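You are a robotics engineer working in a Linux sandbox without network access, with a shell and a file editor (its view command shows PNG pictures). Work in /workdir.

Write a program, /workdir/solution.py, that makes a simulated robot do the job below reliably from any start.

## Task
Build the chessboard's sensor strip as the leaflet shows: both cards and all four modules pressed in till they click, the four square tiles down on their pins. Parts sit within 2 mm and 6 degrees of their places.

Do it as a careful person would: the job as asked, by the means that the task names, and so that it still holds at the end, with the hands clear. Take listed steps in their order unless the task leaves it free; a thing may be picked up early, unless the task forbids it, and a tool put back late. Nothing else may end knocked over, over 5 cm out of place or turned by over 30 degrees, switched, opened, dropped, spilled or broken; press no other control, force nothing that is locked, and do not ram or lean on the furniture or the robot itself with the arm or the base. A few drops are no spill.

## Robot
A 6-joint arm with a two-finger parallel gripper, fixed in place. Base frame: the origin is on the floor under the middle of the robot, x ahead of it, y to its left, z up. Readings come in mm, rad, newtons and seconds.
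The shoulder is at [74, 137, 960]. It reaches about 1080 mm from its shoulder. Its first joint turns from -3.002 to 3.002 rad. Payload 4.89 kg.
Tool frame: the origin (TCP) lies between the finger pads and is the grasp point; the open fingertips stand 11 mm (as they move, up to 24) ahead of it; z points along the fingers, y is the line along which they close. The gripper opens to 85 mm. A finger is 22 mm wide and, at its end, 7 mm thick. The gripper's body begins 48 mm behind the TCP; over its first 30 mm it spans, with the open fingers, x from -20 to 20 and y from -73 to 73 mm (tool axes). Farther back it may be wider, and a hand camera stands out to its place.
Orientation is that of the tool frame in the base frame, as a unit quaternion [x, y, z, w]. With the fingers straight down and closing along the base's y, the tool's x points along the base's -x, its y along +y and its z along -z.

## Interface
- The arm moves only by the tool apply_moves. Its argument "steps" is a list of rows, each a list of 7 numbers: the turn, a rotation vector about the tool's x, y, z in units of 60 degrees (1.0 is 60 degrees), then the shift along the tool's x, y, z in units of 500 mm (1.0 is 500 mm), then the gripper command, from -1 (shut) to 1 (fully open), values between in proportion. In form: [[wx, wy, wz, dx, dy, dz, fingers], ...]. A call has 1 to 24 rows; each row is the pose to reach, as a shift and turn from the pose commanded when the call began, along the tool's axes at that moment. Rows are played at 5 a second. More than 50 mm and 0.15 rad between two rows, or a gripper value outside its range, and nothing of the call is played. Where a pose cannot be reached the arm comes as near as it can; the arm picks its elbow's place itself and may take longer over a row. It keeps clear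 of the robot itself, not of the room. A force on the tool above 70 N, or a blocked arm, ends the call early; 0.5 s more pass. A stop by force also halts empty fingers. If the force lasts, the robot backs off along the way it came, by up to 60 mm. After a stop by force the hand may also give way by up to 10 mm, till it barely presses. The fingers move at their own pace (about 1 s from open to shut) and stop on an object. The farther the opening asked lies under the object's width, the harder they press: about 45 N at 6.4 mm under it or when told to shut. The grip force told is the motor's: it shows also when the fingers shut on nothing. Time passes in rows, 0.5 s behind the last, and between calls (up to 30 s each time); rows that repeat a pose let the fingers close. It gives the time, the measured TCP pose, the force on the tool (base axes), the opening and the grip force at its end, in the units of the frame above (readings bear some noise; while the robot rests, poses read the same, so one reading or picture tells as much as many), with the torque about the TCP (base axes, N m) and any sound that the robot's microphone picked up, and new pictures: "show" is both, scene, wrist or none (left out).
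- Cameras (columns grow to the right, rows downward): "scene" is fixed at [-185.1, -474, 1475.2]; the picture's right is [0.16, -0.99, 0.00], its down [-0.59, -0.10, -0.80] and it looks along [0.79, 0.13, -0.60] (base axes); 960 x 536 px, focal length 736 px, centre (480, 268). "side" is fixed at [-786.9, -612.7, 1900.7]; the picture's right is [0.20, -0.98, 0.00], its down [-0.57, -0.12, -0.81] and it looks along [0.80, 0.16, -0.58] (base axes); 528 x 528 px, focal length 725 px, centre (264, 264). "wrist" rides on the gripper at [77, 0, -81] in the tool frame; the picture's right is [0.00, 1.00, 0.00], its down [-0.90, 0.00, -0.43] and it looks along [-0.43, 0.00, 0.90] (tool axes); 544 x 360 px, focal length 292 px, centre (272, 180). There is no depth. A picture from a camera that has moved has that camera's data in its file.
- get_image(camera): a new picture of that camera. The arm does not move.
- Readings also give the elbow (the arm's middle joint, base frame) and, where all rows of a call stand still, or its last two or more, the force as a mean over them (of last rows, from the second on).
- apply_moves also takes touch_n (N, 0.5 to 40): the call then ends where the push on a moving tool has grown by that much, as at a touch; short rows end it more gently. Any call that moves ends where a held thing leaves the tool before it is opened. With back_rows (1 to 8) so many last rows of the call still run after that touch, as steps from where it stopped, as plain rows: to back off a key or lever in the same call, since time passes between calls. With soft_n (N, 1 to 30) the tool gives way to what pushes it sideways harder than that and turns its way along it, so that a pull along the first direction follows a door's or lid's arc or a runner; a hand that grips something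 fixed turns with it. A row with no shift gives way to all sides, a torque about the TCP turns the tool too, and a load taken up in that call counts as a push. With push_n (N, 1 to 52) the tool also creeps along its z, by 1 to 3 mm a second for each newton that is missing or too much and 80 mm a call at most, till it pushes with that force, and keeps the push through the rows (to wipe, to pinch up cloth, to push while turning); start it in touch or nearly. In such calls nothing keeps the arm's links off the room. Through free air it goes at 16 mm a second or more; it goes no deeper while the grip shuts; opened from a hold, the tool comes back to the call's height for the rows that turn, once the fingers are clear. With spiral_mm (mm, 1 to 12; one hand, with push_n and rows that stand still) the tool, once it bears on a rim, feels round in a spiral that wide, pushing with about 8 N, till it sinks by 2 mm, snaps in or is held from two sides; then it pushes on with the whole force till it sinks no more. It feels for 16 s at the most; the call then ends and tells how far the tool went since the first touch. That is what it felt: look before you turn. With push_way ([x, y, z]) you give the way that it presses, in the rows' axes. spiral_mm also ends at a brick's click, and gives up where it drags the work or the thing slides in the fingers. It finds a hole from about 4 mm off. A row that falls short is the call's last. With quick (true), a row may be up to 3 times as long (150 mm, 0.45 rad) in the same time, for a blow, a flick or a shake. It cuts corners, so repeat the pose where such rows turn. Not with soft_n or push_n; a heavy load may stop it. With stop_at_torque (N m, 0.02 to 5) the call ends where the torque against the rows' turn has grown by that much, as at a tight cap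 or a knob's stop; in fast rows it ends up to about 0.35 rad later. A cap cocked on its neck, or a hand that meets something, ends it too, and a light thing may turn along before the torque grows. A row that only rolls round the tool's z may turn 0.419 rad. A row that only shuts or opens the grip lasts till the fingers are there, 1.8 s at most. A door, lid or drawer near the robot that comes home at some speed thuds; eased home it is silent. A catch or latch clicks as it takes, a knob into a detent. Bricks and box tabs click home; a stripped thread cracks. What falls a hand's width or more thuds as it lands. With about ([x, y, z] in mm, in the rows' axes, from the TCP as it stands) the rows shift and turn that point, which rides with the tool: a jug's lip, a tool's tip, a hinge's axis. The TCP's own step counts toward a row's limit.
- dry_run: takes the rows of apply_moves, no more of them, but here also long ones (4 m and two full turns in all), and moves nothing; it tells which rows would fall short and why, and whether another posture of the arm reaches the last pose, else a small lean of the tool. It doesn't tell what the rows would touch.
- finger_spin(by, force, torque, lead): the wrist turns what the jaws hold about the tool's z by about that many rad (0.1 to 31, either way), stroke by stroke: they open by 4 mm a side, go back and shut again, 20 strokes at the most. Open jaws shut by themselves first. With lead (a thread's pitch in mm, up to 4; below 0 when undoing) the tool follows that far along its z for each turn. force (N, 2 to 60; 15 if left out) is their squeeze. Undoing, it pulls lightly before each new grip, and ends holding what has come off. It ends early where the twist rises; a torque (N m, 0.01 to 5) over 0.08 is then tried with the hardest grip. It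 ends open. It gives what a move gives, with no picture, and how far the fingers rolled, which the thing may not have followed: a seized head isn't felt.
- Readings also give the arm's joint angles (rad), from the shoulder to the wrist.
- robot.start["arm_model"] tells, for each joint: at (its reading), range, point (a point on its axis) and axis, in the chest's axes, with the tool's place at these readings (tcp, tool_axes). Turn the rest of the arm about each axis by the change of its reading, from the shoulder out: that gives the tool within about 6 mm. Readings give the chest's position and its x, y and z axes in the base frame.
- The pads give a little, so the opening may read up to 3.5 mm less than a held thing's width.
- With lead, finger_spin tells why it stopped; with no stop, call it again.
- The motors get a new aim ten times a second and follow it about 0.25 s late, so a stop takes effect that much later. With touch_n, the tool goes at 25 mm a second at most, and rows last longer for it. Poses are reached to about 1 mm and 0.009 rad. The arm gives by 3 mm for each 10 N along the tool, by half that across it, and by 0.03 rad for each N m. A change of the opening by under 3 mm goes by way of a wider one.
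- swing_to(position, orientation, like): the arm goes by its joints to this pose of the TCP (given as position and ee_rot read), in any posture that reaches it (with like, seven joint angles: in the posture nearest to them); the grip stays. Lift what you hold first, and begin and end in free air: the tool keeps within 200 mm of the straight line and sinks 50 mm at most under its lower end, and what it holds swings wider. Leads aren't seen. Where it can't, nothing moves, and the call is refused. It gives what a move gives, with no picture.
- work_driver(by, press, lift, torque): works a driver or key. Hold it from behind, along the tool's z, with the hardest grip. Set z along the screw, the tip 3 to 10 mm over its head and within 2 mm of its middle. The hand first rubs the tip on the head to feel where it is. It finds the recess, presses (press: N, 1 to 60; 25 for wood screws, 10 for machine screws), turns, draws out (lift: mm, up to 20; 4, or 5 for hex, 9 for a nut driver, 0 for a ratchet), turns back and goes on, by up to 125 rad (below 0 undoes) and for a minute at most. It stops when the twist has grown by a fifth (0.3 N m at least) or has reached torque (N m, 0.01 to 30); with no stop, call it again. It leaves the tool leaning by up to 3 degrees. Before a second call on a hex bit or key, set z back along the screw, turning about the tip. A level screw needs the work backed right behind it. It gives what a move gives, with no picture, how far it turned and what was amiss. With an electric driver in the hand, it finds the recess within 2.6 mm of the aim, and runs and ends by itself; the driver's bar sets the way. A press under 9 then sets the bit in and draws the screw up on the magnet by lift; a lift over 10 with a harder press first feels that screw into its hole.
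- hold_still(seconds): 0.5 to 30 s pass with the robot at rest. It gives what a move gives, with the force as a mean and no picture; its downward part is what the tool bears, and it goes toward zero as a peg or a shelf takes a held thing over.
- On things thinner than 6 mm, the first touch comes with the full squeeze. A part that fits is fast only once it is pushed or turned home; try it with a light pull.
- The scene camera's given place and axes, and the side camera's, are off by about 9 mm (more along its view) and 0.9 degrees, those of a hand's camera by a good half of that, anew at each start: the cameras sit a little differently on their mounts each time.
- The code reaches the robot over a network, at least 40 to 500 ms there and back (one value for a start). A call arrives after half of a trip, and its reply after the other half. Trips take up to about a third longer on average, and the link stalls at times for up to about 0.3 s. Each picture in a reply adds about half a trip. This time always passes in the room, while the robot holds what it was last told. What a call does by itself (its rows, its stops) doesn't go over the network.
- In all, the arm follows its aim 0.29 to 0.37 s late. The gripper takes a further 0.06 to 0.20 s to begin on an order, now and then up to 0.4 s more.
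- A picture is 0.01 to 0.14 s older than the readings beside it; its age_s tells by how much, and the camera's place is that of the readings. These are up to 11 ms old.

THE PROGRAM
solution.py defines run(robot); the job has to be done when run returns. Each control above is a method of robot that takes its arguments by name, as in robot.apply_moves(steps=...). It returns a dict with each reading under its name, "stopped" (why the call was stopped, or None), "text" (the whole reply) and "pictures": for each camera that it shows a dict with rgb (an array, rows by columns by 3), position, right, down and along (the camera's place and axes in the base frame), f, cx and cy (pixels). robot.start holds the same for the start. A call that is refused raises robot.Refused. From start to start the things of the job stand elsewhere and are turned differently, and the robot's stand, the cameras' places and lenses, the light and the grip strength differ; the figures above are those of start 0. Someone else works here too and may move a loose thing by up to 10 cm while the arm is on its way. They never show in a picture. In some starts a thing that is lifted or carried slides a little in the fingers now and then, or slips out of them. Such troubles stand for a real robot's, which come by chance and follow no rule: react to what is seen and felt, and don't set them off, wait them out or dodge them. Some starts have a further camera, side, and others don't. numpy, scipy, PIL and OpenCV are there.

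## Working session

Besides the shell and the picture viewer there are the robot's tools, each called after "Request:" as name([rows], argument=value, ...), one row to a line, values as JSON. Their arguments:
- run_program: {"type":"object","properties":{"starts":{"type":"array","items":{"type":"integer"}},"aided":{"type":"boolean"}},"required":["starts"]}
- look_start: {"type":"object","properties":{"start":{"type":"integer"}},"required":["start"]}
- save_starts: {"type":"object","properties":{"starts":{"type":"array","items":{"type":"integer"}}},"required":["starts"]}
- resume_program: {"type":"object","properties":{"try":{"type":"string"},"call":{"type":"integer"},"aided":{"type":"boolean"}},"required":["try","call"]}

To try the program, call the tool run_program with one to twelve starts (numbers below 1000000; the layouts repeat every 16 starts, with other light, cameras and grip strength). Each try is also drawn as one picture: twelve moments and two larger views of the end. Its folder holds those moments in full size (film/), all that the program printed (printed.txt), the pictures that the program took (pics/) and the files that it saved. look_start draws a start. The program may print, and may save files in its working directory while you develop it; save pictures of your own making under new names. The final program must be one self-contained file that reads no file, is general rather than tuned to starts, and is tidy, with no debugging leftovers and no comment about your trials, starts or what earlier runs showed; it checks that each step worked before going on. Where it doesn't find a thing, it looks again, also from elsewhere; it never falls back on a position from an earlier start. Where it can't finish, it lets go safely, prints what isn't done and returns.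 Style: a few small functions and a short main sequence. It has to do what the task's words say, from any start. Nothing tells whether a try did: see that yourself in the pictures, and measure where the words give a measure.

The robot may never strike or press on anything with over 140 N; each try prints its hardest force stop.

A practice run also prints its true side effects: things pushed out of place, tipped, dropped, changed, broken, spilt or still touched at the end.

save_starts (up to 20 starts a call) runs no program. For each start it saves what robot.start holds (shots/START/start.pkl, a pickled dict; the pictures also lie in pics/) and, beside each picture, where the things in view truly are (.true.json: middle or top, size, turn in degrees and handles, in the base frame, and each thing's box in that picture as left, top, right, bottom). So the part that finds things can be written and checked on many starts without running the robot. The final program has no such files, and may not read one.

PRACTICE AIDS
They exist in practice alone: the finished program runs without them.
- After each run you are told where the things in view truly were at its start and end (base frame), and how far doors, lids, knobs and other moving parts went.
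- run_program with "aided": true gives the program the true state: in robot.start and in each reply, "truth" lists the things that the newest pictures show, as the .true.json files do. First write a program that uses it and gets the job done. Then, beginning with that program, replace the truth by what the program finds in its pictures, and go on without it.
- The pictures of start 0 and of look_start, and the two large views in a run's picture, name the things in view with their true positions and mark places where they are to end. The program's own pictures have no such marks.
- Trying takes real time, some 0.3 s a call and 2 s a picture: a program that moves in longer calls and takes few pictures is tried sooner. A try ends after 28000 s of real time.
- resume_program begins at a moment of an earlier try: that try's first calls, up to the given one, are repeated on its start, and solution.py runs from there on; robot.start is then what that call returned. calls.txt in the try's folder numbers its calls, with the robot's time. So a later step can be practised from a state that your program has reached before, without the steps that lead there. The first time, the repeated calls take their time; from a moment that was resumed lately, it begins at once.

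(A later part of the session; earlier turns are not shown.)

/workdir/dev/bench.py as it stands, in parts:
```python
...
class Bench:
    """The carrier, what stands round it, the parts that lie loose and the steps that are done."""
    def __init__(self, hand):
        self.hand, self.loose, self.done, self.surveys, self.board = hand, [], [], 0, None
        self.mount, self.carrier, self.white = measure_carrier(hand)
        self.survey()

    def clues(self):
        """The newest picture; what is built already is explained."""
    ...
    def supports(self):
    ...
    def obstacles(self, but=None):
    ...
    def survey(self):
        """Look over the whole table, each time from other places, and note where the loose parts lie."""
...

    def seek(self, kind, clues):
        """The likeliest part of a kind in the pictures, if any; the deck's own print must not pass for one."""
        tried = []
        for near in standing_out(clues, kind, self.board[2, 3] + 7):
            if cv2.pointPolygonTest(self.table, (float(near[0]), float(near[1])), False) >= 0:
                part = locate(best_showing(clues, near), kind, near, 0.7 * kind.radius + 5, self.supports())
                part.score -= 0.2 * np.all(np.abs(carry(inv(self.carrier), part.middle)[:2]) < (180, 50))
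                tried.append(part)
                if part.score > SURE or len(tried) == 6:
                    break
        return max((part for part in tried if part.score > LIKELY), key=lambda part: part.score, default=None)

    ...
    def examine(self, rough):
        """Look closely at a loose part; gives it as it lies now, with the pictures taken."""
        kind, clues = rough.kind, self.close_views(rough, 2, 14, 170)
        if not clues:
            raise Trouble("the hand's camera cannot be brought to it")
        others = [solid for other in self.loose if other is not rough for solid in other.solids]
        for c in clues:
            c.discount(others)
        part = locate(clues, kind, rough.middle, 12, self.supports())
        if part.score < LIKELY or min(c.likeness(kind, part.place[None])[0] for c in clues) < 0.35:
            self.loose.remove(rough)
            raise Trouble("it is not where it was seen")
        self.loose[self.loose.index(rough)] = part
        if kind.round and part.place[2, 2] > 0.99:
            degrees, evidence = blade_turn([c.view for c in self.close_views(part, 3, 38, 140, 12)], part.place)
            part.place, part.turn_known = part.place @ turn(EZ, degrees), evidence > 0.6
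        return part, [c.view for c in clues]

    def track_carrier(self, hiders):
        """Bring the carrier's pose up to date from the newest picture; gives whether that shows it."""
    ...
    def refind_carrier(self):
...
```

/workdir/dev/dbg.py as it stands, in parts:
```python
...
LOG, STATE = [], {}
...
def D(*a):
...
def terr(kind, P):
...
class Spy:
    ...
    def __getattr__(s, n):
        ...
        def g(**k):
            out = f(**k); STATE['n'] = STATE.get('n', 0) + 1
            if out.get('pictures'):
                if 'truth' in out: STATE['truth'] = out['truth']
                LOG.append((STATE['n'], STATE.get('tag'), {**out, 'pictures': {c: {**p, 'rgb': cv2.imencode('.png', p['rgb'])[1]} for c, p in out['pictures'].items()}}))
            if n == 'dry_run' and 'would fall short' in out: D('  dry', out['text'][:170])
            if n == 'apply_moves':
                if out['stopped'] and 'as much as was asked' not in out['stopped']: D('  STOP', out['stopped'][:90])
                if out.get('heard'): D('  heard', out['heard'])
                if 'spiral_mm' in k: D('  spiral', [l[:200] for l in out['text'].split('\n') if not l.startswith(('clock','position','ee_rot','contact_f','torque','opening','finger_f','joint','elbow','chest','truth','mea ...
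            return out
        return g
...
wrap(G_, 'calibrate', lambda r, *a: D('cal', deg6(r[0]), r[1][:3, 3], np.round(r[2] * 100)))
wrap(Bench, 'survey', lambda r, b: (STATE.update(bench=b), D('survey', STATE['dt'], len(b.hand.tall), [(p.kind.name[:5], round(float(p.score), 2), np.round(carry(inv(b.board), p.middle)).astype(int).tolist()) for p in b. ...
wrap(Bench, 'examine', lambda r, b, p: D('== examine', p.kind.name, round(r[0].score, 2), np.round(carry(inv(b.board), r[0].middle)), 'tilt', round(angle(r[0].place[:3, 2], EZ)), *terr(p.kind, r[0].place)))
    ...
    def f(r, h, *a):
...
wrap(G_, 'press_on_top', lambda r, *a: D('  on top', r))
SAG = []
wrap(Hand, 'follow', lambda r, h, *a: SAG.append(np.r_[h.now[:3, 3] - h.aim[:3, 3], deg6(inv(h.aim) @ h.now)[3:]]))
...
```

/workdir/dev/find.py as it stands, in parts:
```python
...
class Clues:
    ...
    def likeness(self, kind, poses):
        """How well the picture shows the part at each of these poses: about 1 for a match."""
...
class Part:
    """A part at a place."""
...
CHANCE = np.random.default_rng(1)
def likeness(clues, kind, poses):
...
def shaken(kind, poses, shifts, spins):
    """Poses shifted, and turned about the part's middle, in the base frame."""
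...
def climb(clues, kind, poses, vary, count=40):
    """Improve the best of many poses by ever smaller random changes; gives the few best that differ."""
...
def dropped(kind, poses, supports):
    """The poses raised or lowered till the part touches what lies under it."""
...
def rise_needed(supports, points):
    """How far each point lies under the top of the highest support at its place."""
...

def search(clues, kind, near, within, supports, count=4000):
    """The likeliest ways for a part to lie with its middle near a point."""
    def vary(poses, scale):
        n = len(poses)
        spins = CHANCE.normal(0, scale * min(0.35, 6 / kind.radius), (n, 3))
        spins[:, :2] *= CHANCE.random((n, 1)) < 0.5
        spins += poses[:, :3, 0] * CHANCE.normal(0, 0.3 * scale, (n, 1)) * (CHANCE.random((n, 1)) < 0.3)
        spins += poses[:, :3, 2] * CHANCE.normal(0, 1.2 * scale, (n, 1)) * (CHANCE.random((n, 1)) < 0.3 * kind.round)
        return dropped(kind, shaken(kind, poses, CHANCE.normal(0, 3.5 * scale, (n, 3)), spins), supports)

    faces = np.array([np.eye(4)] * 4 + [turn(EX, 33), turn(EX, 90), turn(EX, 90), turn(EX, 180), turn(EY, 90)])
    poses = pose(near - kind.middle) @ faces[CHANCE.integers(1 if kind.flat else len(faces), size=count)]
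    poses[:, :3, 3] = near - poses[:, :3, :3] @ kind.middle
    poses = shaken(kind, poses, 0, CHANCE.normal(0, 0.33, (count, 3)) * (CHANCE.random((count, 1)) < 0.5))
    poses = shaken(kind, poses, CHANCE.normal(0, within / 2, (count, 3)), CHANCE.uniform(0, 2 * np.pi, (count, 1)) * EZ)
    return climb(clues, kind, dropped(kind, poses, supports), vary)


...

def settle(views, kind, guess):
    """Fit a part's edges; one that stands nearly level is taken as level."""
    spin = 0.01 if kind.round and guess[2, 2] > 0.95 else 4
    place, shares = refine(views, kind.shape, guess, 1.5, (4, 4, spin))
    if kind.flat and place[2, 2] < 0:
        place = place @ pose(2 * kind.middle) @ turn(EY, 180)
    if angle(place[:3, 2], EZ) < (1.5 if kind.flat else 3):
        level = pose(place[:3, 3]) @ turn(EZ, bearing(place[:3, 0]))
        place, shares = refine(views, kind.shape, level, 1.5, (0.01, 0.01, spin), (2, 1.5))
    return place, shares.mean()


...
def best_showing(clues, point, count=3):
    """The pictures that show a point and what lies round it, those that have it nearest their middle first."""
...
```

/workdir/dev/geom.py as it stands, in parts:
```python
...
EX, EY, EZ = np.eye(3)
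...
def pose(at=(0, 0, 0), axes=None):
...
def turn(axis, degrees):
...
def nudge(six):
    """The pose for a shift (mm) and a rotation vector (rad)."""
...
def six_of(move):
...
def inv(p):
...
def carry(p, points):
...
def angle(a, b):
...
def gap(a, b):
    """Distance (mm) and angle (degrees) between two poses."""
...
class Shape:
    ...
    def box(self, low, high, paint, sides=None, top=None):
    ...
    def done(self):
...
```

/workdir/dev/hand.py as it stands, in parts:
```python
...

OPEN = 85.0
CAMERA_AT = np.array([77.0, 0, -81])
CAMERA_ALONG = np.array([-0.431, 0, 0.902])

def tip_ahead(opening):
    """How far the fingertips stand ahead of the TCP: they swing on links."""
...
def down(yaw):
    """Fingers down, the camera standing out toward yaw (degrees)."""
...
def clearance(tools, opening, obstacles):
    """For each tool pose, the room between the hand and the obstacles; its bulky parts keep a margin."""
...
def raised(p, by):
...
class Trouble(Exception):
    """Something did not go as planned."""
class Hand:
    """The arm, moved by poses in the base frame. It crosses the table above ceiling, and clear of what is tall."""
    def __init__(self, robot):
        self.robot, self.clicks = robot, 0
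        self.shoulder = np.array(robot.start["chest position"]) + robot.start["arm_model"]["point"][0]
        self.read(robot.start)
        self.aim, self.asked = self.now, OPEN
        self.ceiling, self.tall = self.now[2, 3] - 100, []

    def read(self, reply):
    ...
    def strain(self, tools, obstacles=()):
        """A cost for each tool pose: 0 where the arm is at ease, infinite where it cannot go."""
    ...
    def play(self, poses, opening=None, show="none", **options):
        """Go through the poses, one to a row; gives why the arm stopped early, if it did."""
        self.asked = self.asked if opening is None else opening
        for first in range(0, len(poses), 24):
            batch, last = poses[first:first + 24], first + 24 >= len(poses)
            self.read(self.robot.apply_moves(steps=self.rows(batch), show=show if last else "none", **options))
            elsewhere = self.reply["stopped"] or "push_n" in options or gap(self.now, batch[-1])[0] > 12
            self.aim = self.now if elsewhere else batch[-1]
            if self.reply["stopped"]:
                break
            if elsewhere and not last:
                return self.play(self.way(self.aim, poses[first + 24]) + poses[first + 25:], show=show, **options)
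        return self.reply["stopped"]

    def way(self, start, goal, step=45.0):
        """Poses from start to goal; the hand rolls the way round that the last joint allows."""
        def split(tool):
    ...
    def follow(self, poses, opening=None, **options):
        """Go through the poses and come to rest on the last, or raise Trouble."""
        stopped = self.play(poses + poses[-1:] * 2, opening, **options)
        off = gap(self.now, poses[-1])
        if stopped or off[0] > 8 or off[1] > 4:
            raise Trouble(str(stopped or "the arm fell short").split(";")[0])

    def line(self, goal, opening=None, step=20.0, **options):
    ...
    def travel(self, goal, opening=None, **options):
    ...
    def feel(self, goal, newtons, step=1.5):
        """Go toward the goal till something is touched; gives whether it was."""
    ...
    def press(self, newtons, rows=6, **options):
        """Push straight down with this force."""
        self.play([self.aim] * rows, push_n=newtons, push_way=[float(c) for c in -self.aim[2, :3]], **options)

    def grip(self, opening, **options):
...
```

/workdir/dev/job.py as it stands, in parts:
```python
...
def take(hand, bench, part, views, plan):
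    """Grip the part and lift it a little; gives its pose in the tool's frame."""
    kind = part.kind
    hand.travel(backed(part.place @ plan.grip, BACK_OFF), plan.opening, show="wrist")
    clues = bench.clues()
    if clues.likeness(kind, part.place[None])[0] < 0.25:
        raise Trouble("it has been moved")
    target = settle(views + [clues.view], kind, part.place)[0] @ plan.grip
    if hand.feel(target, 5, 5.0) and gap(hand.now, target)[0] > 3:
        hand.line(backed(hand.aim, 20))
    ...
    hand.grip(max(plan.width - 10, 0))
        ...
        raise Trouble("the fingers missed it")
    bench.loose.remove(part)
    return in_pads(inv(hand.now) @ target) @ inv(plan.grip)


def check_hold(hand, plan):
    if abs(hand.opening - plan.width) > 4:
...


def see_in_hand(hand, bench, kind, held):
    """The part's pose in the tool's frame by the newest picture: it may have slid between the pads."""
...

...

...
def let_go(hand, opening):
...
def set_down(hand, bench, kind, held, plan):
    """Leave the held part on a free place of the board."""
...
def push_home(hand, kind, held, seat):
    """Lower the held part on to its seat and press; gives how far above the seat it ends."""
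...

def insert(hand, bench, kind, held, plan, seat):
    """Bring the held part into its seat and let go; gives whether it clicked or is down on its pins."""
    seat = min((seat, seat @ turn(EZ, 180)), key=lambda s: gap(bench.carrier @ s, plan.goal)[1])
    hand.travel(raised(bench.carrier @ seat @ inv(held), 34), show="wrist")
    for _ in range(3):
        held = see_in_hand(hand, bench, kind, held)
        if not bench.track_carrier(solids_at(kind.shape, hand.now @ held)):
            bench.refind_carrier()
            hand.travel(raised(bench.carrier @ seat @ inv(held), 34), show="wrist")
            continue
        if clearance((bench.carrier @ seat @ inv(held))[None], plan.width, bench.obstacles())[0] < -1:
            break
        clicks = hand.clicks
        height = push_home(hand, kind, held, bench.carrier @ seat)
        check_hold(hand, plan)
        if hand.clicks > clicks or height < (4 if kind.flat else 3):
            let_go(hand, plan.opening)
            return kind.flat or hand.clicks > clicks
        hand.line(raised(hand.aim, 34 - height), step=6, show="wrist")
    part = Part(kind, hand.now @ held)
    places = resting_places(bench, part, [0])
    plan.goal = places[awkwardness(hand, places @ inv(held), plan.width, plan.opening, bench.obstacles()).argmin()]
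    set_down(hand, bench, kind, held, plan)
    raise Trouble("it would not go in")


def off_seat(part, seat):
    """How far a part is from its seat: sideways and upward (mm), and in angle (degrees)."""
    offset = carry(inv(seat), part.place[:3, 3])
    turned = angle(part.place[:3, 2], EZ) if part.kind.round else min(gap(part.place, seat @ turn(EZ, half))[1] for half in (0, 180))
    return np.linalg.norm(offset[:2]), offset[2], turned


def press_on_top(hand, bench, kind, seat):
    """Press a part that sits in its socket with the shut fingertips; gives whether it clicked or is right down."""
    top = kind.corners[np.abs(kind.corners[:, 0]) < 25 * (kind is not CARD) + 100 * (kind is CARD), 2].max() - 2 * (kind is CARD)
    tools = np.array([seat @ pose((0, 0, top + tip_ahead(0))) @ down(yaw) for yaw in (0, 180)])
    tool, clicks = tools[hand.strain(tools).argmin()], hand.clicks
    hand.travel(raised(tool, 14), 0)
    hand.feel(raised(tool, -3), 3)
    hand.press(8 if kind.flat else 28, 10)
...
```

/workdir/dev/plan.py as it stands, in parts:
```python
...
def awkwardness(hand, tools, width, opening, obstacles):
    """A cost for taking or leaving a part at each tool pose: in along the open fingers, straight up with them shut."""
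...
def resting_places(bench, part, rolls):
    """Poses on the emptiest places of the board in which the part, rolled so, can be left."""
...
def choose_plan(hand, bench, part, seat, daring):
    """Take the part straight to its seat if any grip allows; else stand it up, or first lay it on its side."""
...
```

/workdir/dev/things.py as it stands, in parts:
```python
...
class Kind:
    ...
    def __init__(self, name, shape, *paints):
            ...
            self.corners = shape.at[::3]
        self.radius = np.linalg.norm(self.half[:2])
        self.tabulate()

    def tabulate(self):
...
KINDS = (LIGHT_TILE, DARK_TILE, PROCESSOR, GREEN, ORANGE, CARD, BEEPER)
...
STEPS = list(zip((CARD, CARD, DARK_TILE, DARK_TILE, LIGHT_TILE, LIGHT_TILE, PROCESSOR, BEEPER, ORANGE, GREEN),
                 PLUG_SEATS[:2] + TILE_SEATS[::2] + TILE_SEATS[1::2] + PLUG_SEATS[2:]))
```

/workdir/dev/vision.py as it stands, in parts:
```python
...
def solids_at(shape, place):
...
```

```bash
cd /workdir/dev; python - <<'E'
s=open('hand.py').read()
s=s.replace('''        self.aim, self.asked = self.now, OPEN
''','''        self.aim, self.asked, self.rests = self.now, OPEN, 1
''')
s=s.replace('''            self.aim = self.now if elsewhere else batch[-1]
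''','''            self.aim, self.rests = (self.now, 0) if elsewhere else (batch[-1], self.rests)
''')
s=s.replace('''        """Go through the poses and come to rest on the last, or raise Trouble."""''','''        """Go through the poses and come to rest on the last, or raise Trouble. Each rest shows where the arm truly aims."""''')
s=s.replace('''            raise Trouble(str(stopped or "the arm fell short").split(";")[0])
''','''            self.aim, self.rests = self.now, 0
            raise Trouble(str(stopped or "the arm fell short").split(";")[0])
        self.rests += 1
        self.aim = self.aim @ nudge(six_of(inv(self.aim) @ self.now) * max(1 / self.rests, 0.3))
''')
s=s.replace('''        """Push straight down with this force."""
        self.play([self.aim] * rows, push_n=newtons, push_way=[float(c) for c in -self.aim[2, :3]], **options)
''','''        """Push straight down with this force, then ease off: the arm aims deeper than it stands while it pushes."""
        stopped = self.play([self.aim] * rows, push_n=newtons, push_way=[float(c) for c in -self.aim[2, :3]], **options)
        if not stopped:
            self.aim = raised(self.now, -GIVE * max(self.reply["contact_force"][2], 0))
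            self.play([self.now] * 2)

    def rise(self, by):
        self.play(self.way(self.aim, raised(self.aim, by), 20))
        self.aim, self.rests = self.now, 0
''')
s=s.replace("OPEN = 85.0\n","OPEN = 85.0\nGIVE = 0.4  # mm for each newton\n")
open('hand.py','w').write(s)

s=open('find.py').read()
old=s[s.index("def search("):s.index("def settle(")]
new='''def search(clues, kind, middles, supports=None):
    """The likeliest ways for a part to lie with its middle near these points; without supports it may be at any height."""
    def lowered(poses):
        return poses if supports is None else dropped(kind, poses, supports)

    def vary(poses, scale):
        n = len(poses)
        spins = CHANCE.normal(0, scale * min(0.35, 6 / kind.radius), (n, 3))
        spins[:, :2] *= CHANCE.random((n, 1)) < 0.5
        spins += poses[:, :3, 0] * CHANCE.normal(0, 0.3 * scale, (n, 1)) * (CHANCE.random((n, 1)) < 0.3)
        spins += poses[:, :3, 2] * CHANCE.normal(0, 1.2 * scale, (n, 1)) * (CHANCE.random((n, 1)) < 0.3 * kind.round)
        return lowered(shaken(kind, poses, CHANCE.normal(0, 3.5 * scale, (n, 3)), spins))

    count = len(middles)
    faces = np.array([np.eye(4)] * 4 + [turn(EX, 33), turn(EX, 90), turn(EX, 90), turn(EX, 180), turn(EY, 90)])
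    poses = faces[CHANCE.integers(1 if kind.flat else len(faces), size=count)]
    poses[:, :3, 3] = middles - poses[:, :3, :3] @ kind.middle
    poses = shaken(kind, poses, 0, CHANCE.normal(0, 0.33, (count, 3)) * (CHANCE.random((count, 1)) < 0.5))
    poses = shaken(kind, poses, 0, CHANCE.uniform(0, 2 * np.pi, (count, 1)) * EZ)
    return list(climb(clues, kind, lowered(poses), vary)[0][:4])


def fitted(clues, kind, guess):
    """The part near a guess, with a score that tells how well the pictures bear it out."""
    place, share = settle([c.view for c in clues], kind, guess)
    return Part(kind, place, likeness(clues, kind, place[None])[0] + share)


def locate(clues, kind, near, within, supports, heights=None):
    """The part as it lies near a point; where heights are given it may also be caught up at any of them."""
    middles = near + CHANCE.normal(0, within / 2, (4000, 3))
    guesses = search(clues, kind, middles, supports)
    if heights is not None:
        ray = clues[0].view.camera[:3, 3] - near
        guesses += search(clues, kind, middles + np.outer(CHANCE.uniform(*heights, len(middles)) - near[2], ray / ray[2]))
    found = [fitted(clues, kind, guess) for guess in guesses]
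    for part in found:
        part.score -= 0.05 * np.clip(abs(rise_needed(supports, carry(part.place, kind.corners)).max()) - 1.5, 0, 4)
    return max(found, key=lambda part: part.score)


'''
s=s.replace(old,new)
open('find.py','w').write(s)

s=open('bench.py').read()
s=s.replace('''                part = locate(best_showing(clues, near), kind, near, 0.7 * kind.radius + 5, self.supports())
                part.score -= 0.2 * np.all(np.abs(carry(inv(self.carrier), part.middle)[:2]) < (180, 50))
''','''                part = self.locate(best_showing(clues, near), kind, near, 0.7 * kind.radius + 5)
                part.score -= 0.2 * self.over_carrier(part.middle)
''')
s=s.replace('''    def seek(self''','''    def over_carrier(self, point, margin=0):
        return bool(np.all(np.abs(carry(inv(self.carrier), point)[:2]) < np.add((180, 50), margin)))

    def locate(self, clues, kind, near, within):
        heights = self.carrier[2, 3] + np.array([15, 60]) if self.handled and self.over_carrier(near, 25) else None
        return locate(clues, kind, near, within, self.supports(), heights)

    def seek(self''')
s=s.replace("part = locate(clues, kind, rough.middle, 12, self.supports())\n","""part = max(self.locate(clues, kind, rough.middle, 12), fitted(clues, kind, rough.place), key=lambda p: p.score)
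""")
s=s.replace("self.hand, self.loose, self.done, self.surveys, self.board = hand, [], [], 0, None","self.hand, self.loose, self.done, self.surveys, self.board, self.handled = hand, [], [], 0, None, False")
s=s.replace("        if kind.round and part.place[2, 2] > 0.99:","        if kind.round and part.place[2, 2] > 0.99 and not self.over_carrier(part.middle):")
open('bench.py','w').write(s)

s=open('job.py').read()
old=s[s.index("def check_hold"):s.index("def see_in_hand")]
s=s.replace(old,'''def holds(hand, plan):
    return abs(hand.opening - plan.width) < 4


def check_hold(hand, plan):
    if not holds(hand, plan):
        raise Trouble("it slipped out of the fingers")


''')
s=s.replace("    bench.loose.remove(part)\n    return in_pads","    bench.loose.remove(part)\n    bench.handled = True\n    return in_pads")
old=s[s.index("def insert("):]
new='''def insert(hand, bench, kind, held, plan, seat):
    """Bring the held part into its seat and let go; gives whether it clicked or is down on its pins."""
    seat = min((seat, seat @ turn(EZ, 180)), key=lambda s: gap(bench.carrier @ s, plan.goal)[1])
    hand.travel(raised(bench.carrier @ seat @ inv(held), 34), show="wrist")
    for _ in range(3):
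        check_hold(hand, plan)
        held = see_in_hand(hand, bench, kind, held)
        if not bench.track_carrier(solids_at(kind.shape, hand.now @ held)):
            bench.refind_carrier()
            hand.travel(raised(bench.carrier @ seat @ inv(held), 34), show="wrist")
            continue
        if clearance((bench.carrier @ seat @ inv(held))[None], plan.width, bench.obstacles())[0] < -1:
            break
        clicks = hand.clicks
        height = push_home(hand, kind, held, bench.carrier @ seat)
        check_hold(hand, plan)
        if hand.clicks > clicks or height < (4 if kind.flat else 3):
            let_go(hand, plan.opening)
            return kind.flat or hand.clicks > clicks
        hand.line(raised(hand.aim, 34 - height), step=6, show="wrist")
    raise Trouble("it would not go in")


def put_aside(hand, bench, kind, held, plan):
    """Leave a part that could not be put in on the board."""
    places = resting_places(bench, Part(kind, hand.now @ held), [0])
    plan.goal = places[awkwardness(hand, places @ inv(held), plan.width, plan.opening, bench.obstacles()).argmin()]
    set_down(hand, bench, kind, held, plan)


def sits_in(part, seat):
    """Whether a part is in its seat, or a press from above would bring it there."""
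    offset = carry(inv(seat), part.place[:3, 3])
    turned = angle(part.place[:3, 2], EZ) if part.kind.round else min(gap(part.place, seat @ turn(EZ, half))[1] for half in (0, 180))
    return np.linalg.norm(offset[:2]) < 2 and offset[2] < 4.5 and turned < 6


def press_on_top(hand, kind, seat):
    """Press a part that sits in its seat with the shut fingertips; gives whether it clicked or is right down."""
    tools = np.array([seat @ pose((0, 0, kind.crown + tip_ahead(0))) @ down(yaw) for yaw in (0, 180)])
    tool, clicks = tools[hand.strain(tools).argmin()], hand.clicks
    hand.travel(raised(tool, 14), 0)
    hand.feel(raised(tool, -3), 3)
    hand.press(8 if kind.flat else 28, 10)
    height = hand.now[2, 3] - tool[2, 3]
    hand.rise(10)
    return hand.clicks > clicks or height < (2 if kind.flat else 0.8)


def attempt(hand, bench, kind, seat, number):
    """One go at a step: bring a part of that kind into its seat, or into a better position for that."""
    parts = sorted((part for part in bench.loose if part.kind is kind), key=lambda part: -part.score)
    if not parts:
        raise Trouble("none is to be seen")
    at_seat = [part for part in parts if gap(part.place, bench.carrier @ seat)[0] < 12]
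    part, views = bench.examine((at_seat or parts[number // 2 % len(parts):])[0])
    if sits_in(part, bench.carrier @ seat) and press_on_top(hand, kind, bench.carrier @ seat):
        bench.loose.remove(part)
        return True
    plan = choose_plan(hand, bench, part, bench.carrier @ seat, number)
    held = take(hand, bench, part, views, plan)
    try:
        if not plan.final:
            set_down(hand, bench, kind, held, plan)
            return False
        home = insert(hand, bench, kind, held, plan, seat)
    except Trouble:
        if holds(hand, plan) and hand.asked < plan.width:
            put_aside(hand, bench, kind, held, plan)
        raise
    if home and seen_seated(bench, kind, seat):
        return True
    bench.loose.append(Part(kind, bench.carrier @ seat))
    return False


def seen_seated(bench, kind, seat):
    """Whether the newest picture shows the part in its seat, and not standing above it."""
    marks = bench.clues().likeness(kind, np.array([raised(bench.carrier @ seat, by) for by in (0, 1.5, 7, 9)]))
    return marks[:2].max() > max(0.5, marks[2:].max())


def get_clear(hand):
    """Lower whatever is still in the fingers till it rests, let go of it, and rise."""
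    if hand.opening > hand.asked + 4:
        hand.feel(raised(hand.aim, -250), 3, 5.0)
        hand.grip(hand.opening + 10)
    hand.rise(40)


def do_step(hand, bench, kind, seat):
    lost_track = False
    for number in range(10):
        try:
            if lost_track:
                get_clear(hand)
                bench.survey()
            lost_track = False
            if attempt(hand, bench, kind, seat, number):
                bench.done.append((kind, seat))
                return True
        except (Trouble, hand.robot.Refused) as trouble:
            print(f"{kind.name}: {trouble}")
            lost_track = True
    return False


def run(robot):
    hand, left = Hand(robot), list(STEPS)
    try:
        bench = Bench(hand)
        while left and do_step(hand, bench, *left[0]):
            left.pop(0)
    except (Trouble, robot.Refused) as trouble:
        print(trouble)
    get_clear(hand)
    hand.rise(80)
    print("not done: " + ", ".join(kind.name for kind, _ in left) if left else "the sensor strip is built")
'''
s=s.replace(old,new)
open('job.py','w').write(s)

s=open('things.py').read()
s=s.replace("        self.radius = np.linalg.norm(self.half[:2])\n","""        self.radius = np.linalg.norm(self.half[:2])
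        self.crown = shape.at[np.abs(shape.at[:, 0]) < 11, 2].max()
""")
open('things.py','w').write(s)

s=open('dbg.py').read()
s=s.replace("SAG = []","""_ss = seen_seated
def seen_seated(b, kind, seat):
    r = _ss(b, kind, seat); D('  seated', r, (100 * b.clues().likeness(kind, np.array([raised(b.carrier @ seat, by) for by in (0, 1.5, 7, 9)]))).round(), *terr(kind, b.carrier @ seat)); return r
SAG = []""")
s=s.replace("'spiral_mm' in k: D('  spiral', [l[:200] for l in out['text'].split('\\n') if not l.startswith(('clock','position','ee_rot','contact_f','torque','opening','finger_f','joint','elbow','chest','truth','mean'))])","'spiral_mm' in k: D('  spiral', [l[:80] for l in out['text'].split('\\n') if l.startswith('the tool went')])")
s=s.replace("D('survey', STATE['dt'], len(b.hand.tall), [(p.kind.name[:5], round(float(p.score), 2), np.round(carry(inv(b.board), p.middle)).astype(int).tolist()) for p in b.loose])","D('survey', STATE['dt'], len(b.hand.tall), ' '.join('%s:%.1f(%d,%d,%d)' % (p.kind.name[:3], p.score, *carry(inv(b.board), p.middle)) for p in b.loose))")
open('dbg.py','w').write(s)
E
cd ..; dev/mkd.sh dbg; cd dev; python -c "
from lib import *
print([(k.name,k.crown) for k in KINDS])"
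```

```text
[('light square tile', np.float64(9.8)), ('dark square tile', np.float64(9.8)), ('processor module', np.float64(18.6)), ('green terminal block', np.float64(21.0)), ('orange terminal block', np.float64(21.0)), ('sensor card', np.float64(17.3)), ('beeper', np.float64(18.2))]
```

Request:
run_program(starts=[0,1,8,9], aided=true)

```text
start 0: the program crashed; ended at 542 s after 182 calls; force stops 0; side effects: none; picture: runs/014_start0/film.png
truly, at the start (base frame, mm): dark square tile middle [804.0, -411.0, 758.0], turned -49.0 degrees; light square tile middle [858.0, -51.0, 754.0], turned 46.0 degrees; dark square tile middle [613.0, -274.0, 759.0], turned 36.0 degrees; light square tile middle [651.0, -176.0, 759.0], turned -28.0 degrees; sensor card middle [507.0, -732.0, 753.0], turned 91.0 degrees; sensor card middle [473.0, -428.0, 764.0], turned -132.0 degrees; processor module middle [512.0, -265.0, 763.0], turned 15.0 degrees; beeper middle [475.0, -614.0, 763.0], turned -64.0 degrees; orange terminal block middle [484.0, -555.0, 764.0], turned 177.0 degrees; green terminal block middle [512.0, -359.0, 764.0], turned -152.0 degrees
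truly, at the end (base frame, mm): dark square tile middle [681.0, -375.0, 798.0], turned 45.0 degrees; light square tile middle [643.0, -412.0, 798.0], turned -135.0 degrees; dark square tile middle [758.0, -298.0, 798.0], turned 45.0 degrees; light square tile middle [720.0, -336.0, 798.0], turned 45.0 degrees; sensor card middle [663.0, -393.0, 781.0], turned 45.0 degrees; sensor card middle [739.0, -317.0, 781.0], turned -135.0 degrees; processor module middle [603.0, -484.0, 781.0], turned -135.0 degrees; beeper middle [475.0, -614.0, 763.0], turned -64.0 degrees; orange terminal block middle [484.0, -555.0, 764.0], turned 177.0 degrees; green terminal block middle [512.0, -359.0, 764.0], turned -152.0 degrees; strip carrier middle [652.0, -403.0, 778.0], turned -135.0 degrees; sensor kit board middle [620.0, -371.0, 750.0], turned -135.0 degrees; yellow duster middle [358.0, -854.0, 756.0]; wash dish middle [362.0, -856.0, 753.0], turned -135.0 degrees; red cloth middle [519.0, -1013.0, 754.0]; wash dish middle [519.0, -1013.0, 753.0], turned -135.0 degrees
light square tile: it is not where it was seen
Traceback (most recent call last):
  File "solution.py", line 1534, in run
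    try: _run(Spy(robot))
         ~~~~^^^^^^^^^^^^
  File "solution.py", line 1452, in run
    while left and do_step(hand, bench, *left[0]):
                   ~~~~~~~^^^^^^^^^^^^^^^^^^^^^^^
  File "solution.py", line 1439, in do_step
    if attempt(hand, bench, kind, seat, number):
       ~~~~~~~^^^^^^^^^^^^^^^^^^^^^^^^^^^^^^^^^
  File "solution.py", line 1400, in attempt
    plan = choose_plan(hand, bench, part, bench.carrier @ seat, number)
  File "solution.py", line 1495, in g
    try: r = f(*a, **k)
             ~^^^^^^^^^
  File "solution.py", line 1226, in choose_plan
    stages = [(np.array([seat, seat @ turn(EZ, 180)]), 38)] * part.turn_known + [(resting_places(bench, part, [0]), 60)]
             ~~~~~~~~~~~~~~~~~~~~~~~~~~~~~~~~~~~~~~~~~~~~~~~^~~~~~~~~~~~~~~~~
TypeError: can't multiply sequence by non-int of type 'numpy.bool'

start 1: the program crashed; ended at 421 s after 173 calls; force stops 0; side effects: none; picture: runs/014_start1/film.png
truly, at the start (base frame, mm): dark square tile middle [894.0, -117.0, 759.0], turned 80.0 degrees; light square tile middle [881.0, -238.0, 752.0], turned -74.0 degrees; dark square tile middle [420.0, -259.0, 759.0], turned -89.0 degrees; light square tile middle [595.0, -73.0, 759.0], turned 109.0 degrees; sensor card middle [450.0, -584.0, 764.0], turned 0.0 degrees; sensor card middle [615.0, -465.0, 761.0], turned -57.0 degrees; processor module middle [286.0, -494.0, 763.0], turned -106.0 degrees; beeper middle [645.0, -390.0, 763.0], turned -37.0 degrees; orange terminal block middle [395.0, -378.0, 764.0], turned 86.0 degrees; green terminal block middle [566.0, -172.0, 764.0], turned 63.0 degrees; sensor kit board middle [549.0, -301.0, 750.0], turned -135.0 degrees; strip carrier middle [581.0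, -332.0, 778.0], turned -135.0 degrees
truly, at the end (base frame, mm): dark square tile middle [686.0, -226.0, 798.0], turned -135.0 degrees; light square tile middle [571.0, -341.0, 798.0], turned -135.0 degrees; dark square tile middle [610.0, -303.0, 798.0], turned -134.0 degrees; light square tile middle [648.0, -264.0, 798.0], turned -135.0 degrees; sensor card middle [667.0, -245.0, 781.0], turned 45.0 degrees; sensor card middle [591.0, -322.0, 781.0], turned -135.0 degrees; processor module middle [531.0, -413.0, 781.0], turned -135.0 degrees; beeper middle [645.0, -390.0, 763.0], turned -37.0 degrees; orange terminal block middle [395.0, -378.0, 764.0], turned 86.0 degrees; green terminal block middle [566.0, -172.0, 764.0], turned 63.0 degrees; strip carrier middle [581.0, -332.0, 778.0], turned -135.0 degrees; sensor kit board middle [549.0, -301.0, 750.0], turned -135.0 degrees; sensor strip leaflet middle [771.0, -567.0, 873.0], turned -139.0 degrees
Traceback (most recent call last):
  File "solution.py", line 1534, in run
    try: _run(Spy(robot))
         ~~~~^^^^^^^^^^^^
  File "solution.py", line 1452, in run
    while left and do_step(hand, bench, *left[0]):
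                   ~~~~~~~^^^^^^^^^^^^^^^^^^^^^^^
  File "solution.py", line 1439, in do_step
    if attempt(hand, bench, kind, seat, number):
       ~~~~~~~^^^^^^^^^^^^^^^^^^^^^^^^^^^^^^^^^
  File "solution.py", line 1400, in attempt
    plan = choose_plan(hand, bench, part, bench.carrier @ seat, number)
  File "solution.py", line 1495, in g
    try: r = f(*a, **k)
             ~^^^^^^^^^
  File "solution.py", line 1226, in choose_plan
    stages = [(np.array([seat, seat @ turn(EZ, 180)]), 38)] * part.turn_known + [(resting_places(bench, part, [0]), 60)]
             ~~~~~~~~~~~~~~~~~~~~~~~~~~~~~~~~~~~~~~~~~~~~~~~^~~~~~~~~~~~~~~~~
TypeError: can't multiply sequence by non-int of type 'numpy.bool'

start 8: the program crashed; ended at 494 s after 178 calls; force stops 0; side effects: none; picture: runs/014_start8/film.png
truly, at the start (base frame, mm): dark square tile middle [793.0, -229.0, 759.0], turned 160.0 degrees; light square tile middle [898.0, -136.0, 745.0], turned -31.0 degrees; dark square tile middle [789.0, -52.0, 754.0], turned 151.0 degrees; light square tile middle [749.0, -402.0, 756.0], turned -45.0 degrees; sensor card middle [403.0, -594.0, 764.0], turned 101.0 degrees; sensor card middle [227.0, -582.0, 764.0], turned -107.0 degrees; processor module middle [466.0, -701.0, 749.0], turned 23.0 degrees; beeper middle [517.0, -347.0, 763.0], turned 31.0 degrees; orange terminal block middle [240.0, -487.0, 764.0], turned -27.0 degrees; green terminal block middle [380.0, -340.0, 764.0], turned -145.0 degrees
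truly, at the end (base frame, mm): dark square tile middle [611.0, -374.0, 798.0], turned 45.0 degrees; light square tile middle [572.0, -412.0, 798.0], turned 45.0 degrees; dark square tile middle [688.0, -298.0, 798.0], turned -135.0 degrees; light square tile middle [649.0, -336.0, 798.0], turned 45.0 degrees; sensor card middle [592.0, -393.0, 781.0], turned 45.0 degrees; sensor card middle [669.0, -317.0, 781.0], turned -135.0 degrees; processor module middle [531.0, -483.0, 781.0], turned 44.0 degrees; beeper middle [517.0, -347.0, 763.0], turned 31.0 degrees; orange terminal block middle [240.0, -487.0, 764.0], turned -27.0 degrees; green terminal block middle [380.0, -340.0, 764.0], turned -145.0 degrees; sensor kit board middle [549.0, -371.0, 750.0], turned -135.0 degrees; strip carrier middle [581.0, -403.0, 778.0], turned -135.0 degrees; sensor strip leaflet middle [833.0, -554.0, 873.0], turned -137.0 degrees
Traceback (most recent call last):
  File "solution.py", line 1534, in run
    try: _run(Spy(robot))
         ~~~~^^^^^^^^^^^^
  File "solution.py", line 1452, in run
    while left and do_step(hand, bench, *left[0]):
                   ~~~~~~~^^^^^^^^^^^^^^^^^^^^^^^
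  File "solution.py", line 1439, in do_step
    if attempt(hand, bench, kind, seat, number):
       ~~~~~~~^^^^^^^^^^^^^^^^^^^^^^^^^^^^^^^^^
  File "solution.py", line 1400, in attempt
    plan = choose_plan(hand, bench, part, bench.carrier @ seat, number)
  File "solution.py", line 1495, in g
    try: r = f(*a, **k)
             ~^^^^^^^^^
  File "solution.py", line 1226, in choose_plan
    stages = [(np.array([seat, seat @ turn(EZ, 180)]), 38)] * part.turn_known + [(resting_places(bench, part, [0]), 60)]
             ~~~~~~~~~~~~~~~~~~~~~~~~~~~~~~~~~~~~~~~~~~~~~~~^~~~~~~~~~~~~~~~~
TypeError: can't multiply sequence by non-int of type 'numpy.bool'

start 9: the program crashed; ended at 528 s after 204 calls; force stops 0; side effects: none; picture: runs/014_start9/film.png
truly, at the start (base frame, mm): dark square tile middle [640.0, -440.0, 756.0], turned 162.0 degrees; light square tile middle [696.0, -228.0, 759.0], turned 54.0 degrees; dark square tile middle [523.0, -180.0, 759.0], turned 81.0 degrees; light square tile middle [634.0, -92.0, 759.0], turned 139.0 degrees; sensor card middle [377.0, -332.0, 764.0], turned 98.0 degrees; sensor card middle [235.0, -409.0, 764.0], turned -72.0 degrees; processor module middle [250.0, -525.0, 763.0], turned 26.0 degrees; beeper middle [163.0, -447.0, 749.0], turned 167.0 degrees; orange terminal block middle [133.0, -584.0, 750.0], turned -159.0 degrees; green terminal block middle [494.0, -306.0, 764.0], turned -125.0 degrees
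truly, at the end (base frame, mm): dark square tile middle [540.0, -374.0, 798.0], turned 45.0 degrees; light square tile middle [578.0, -336.0, 798.0], turned -135.0 degrees; dark square tile middle [615.0, -297.0, 798.0], turned -135.0 degrees; light square tile middle [501.0, -412.0, 798.0], turned -135.0 degrees; sensor card middle [520.0, -393.0, 781.0], turned -135.0 degrees; sensor card middle [597.0, -317.0, 781.0], turned 45.0 degrees; processor module middle [460.0, -484.0, 781.0], turned 45.0 degrees; beeper middle [163.0, -447.0, 749.0], turned 167.0 degrees; orange terminal block middle [133.0, -584.0, 750.0], turned -159.0 degrees; green terminal block middle [494.0, -306.0, 764.0], turned -125.0 degrees; sensor kit board middle [479.0, -371.0, 750.0], turned -135.0 degrees; strip carrier middle [510.0, -403.0, 778.0], turned -135.0 degrees; yellow duster middle [217.0, -854.0, 756.0]; wash dish middle [221.0, -856.0, 753.0], turned -135.0 degrees
sensor card: it is not where it was seen
sensor card: it is not where it was seen
Traceback (most recent call last):
  File "solution.py", line 1534, in run
    try: _run(Spy(robot))
         ~~~~^^^^^^^^^^^^
  File "solution.py", line 1452, in run
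    while left and do_step(hand, bench, *left[0]):
                   ~~~~~~~^^^^^^^^^^^^^^^^^^^^^^^
  File "solution.py", line 1439, in do_step
    if attempt(hand, bench, kind, seat, number):
       ~~~~~~~^^^^^^^^^^^^^^^^^^^^^^^^^^^^^^^^^
  File "solution.py", line 1400, in attempt
    plan = choose_plan(hand, bench, part, bench.carrier @ seat, number)
  File "solution.py", line 1495, in g
    try: r = f(*a, **k)
             ~^^^^^^^^^
  File "solution.py", line 1226, in choose_plan
    stages = [(np.array([seat, seat @ turn(EZ, 180)]), 38)] * part.turn_known + [(resting_places(bench, part, [0]), 60)]
             ~~~~~~~~~~~~~~~~~~~~~~~~~~~~~~~~~~~~~~~~~~~~~~~^~~~~~~~~~~~~~~~~
TypeError: can't multiply sequence by non-int of type 'numpy.bool'
```

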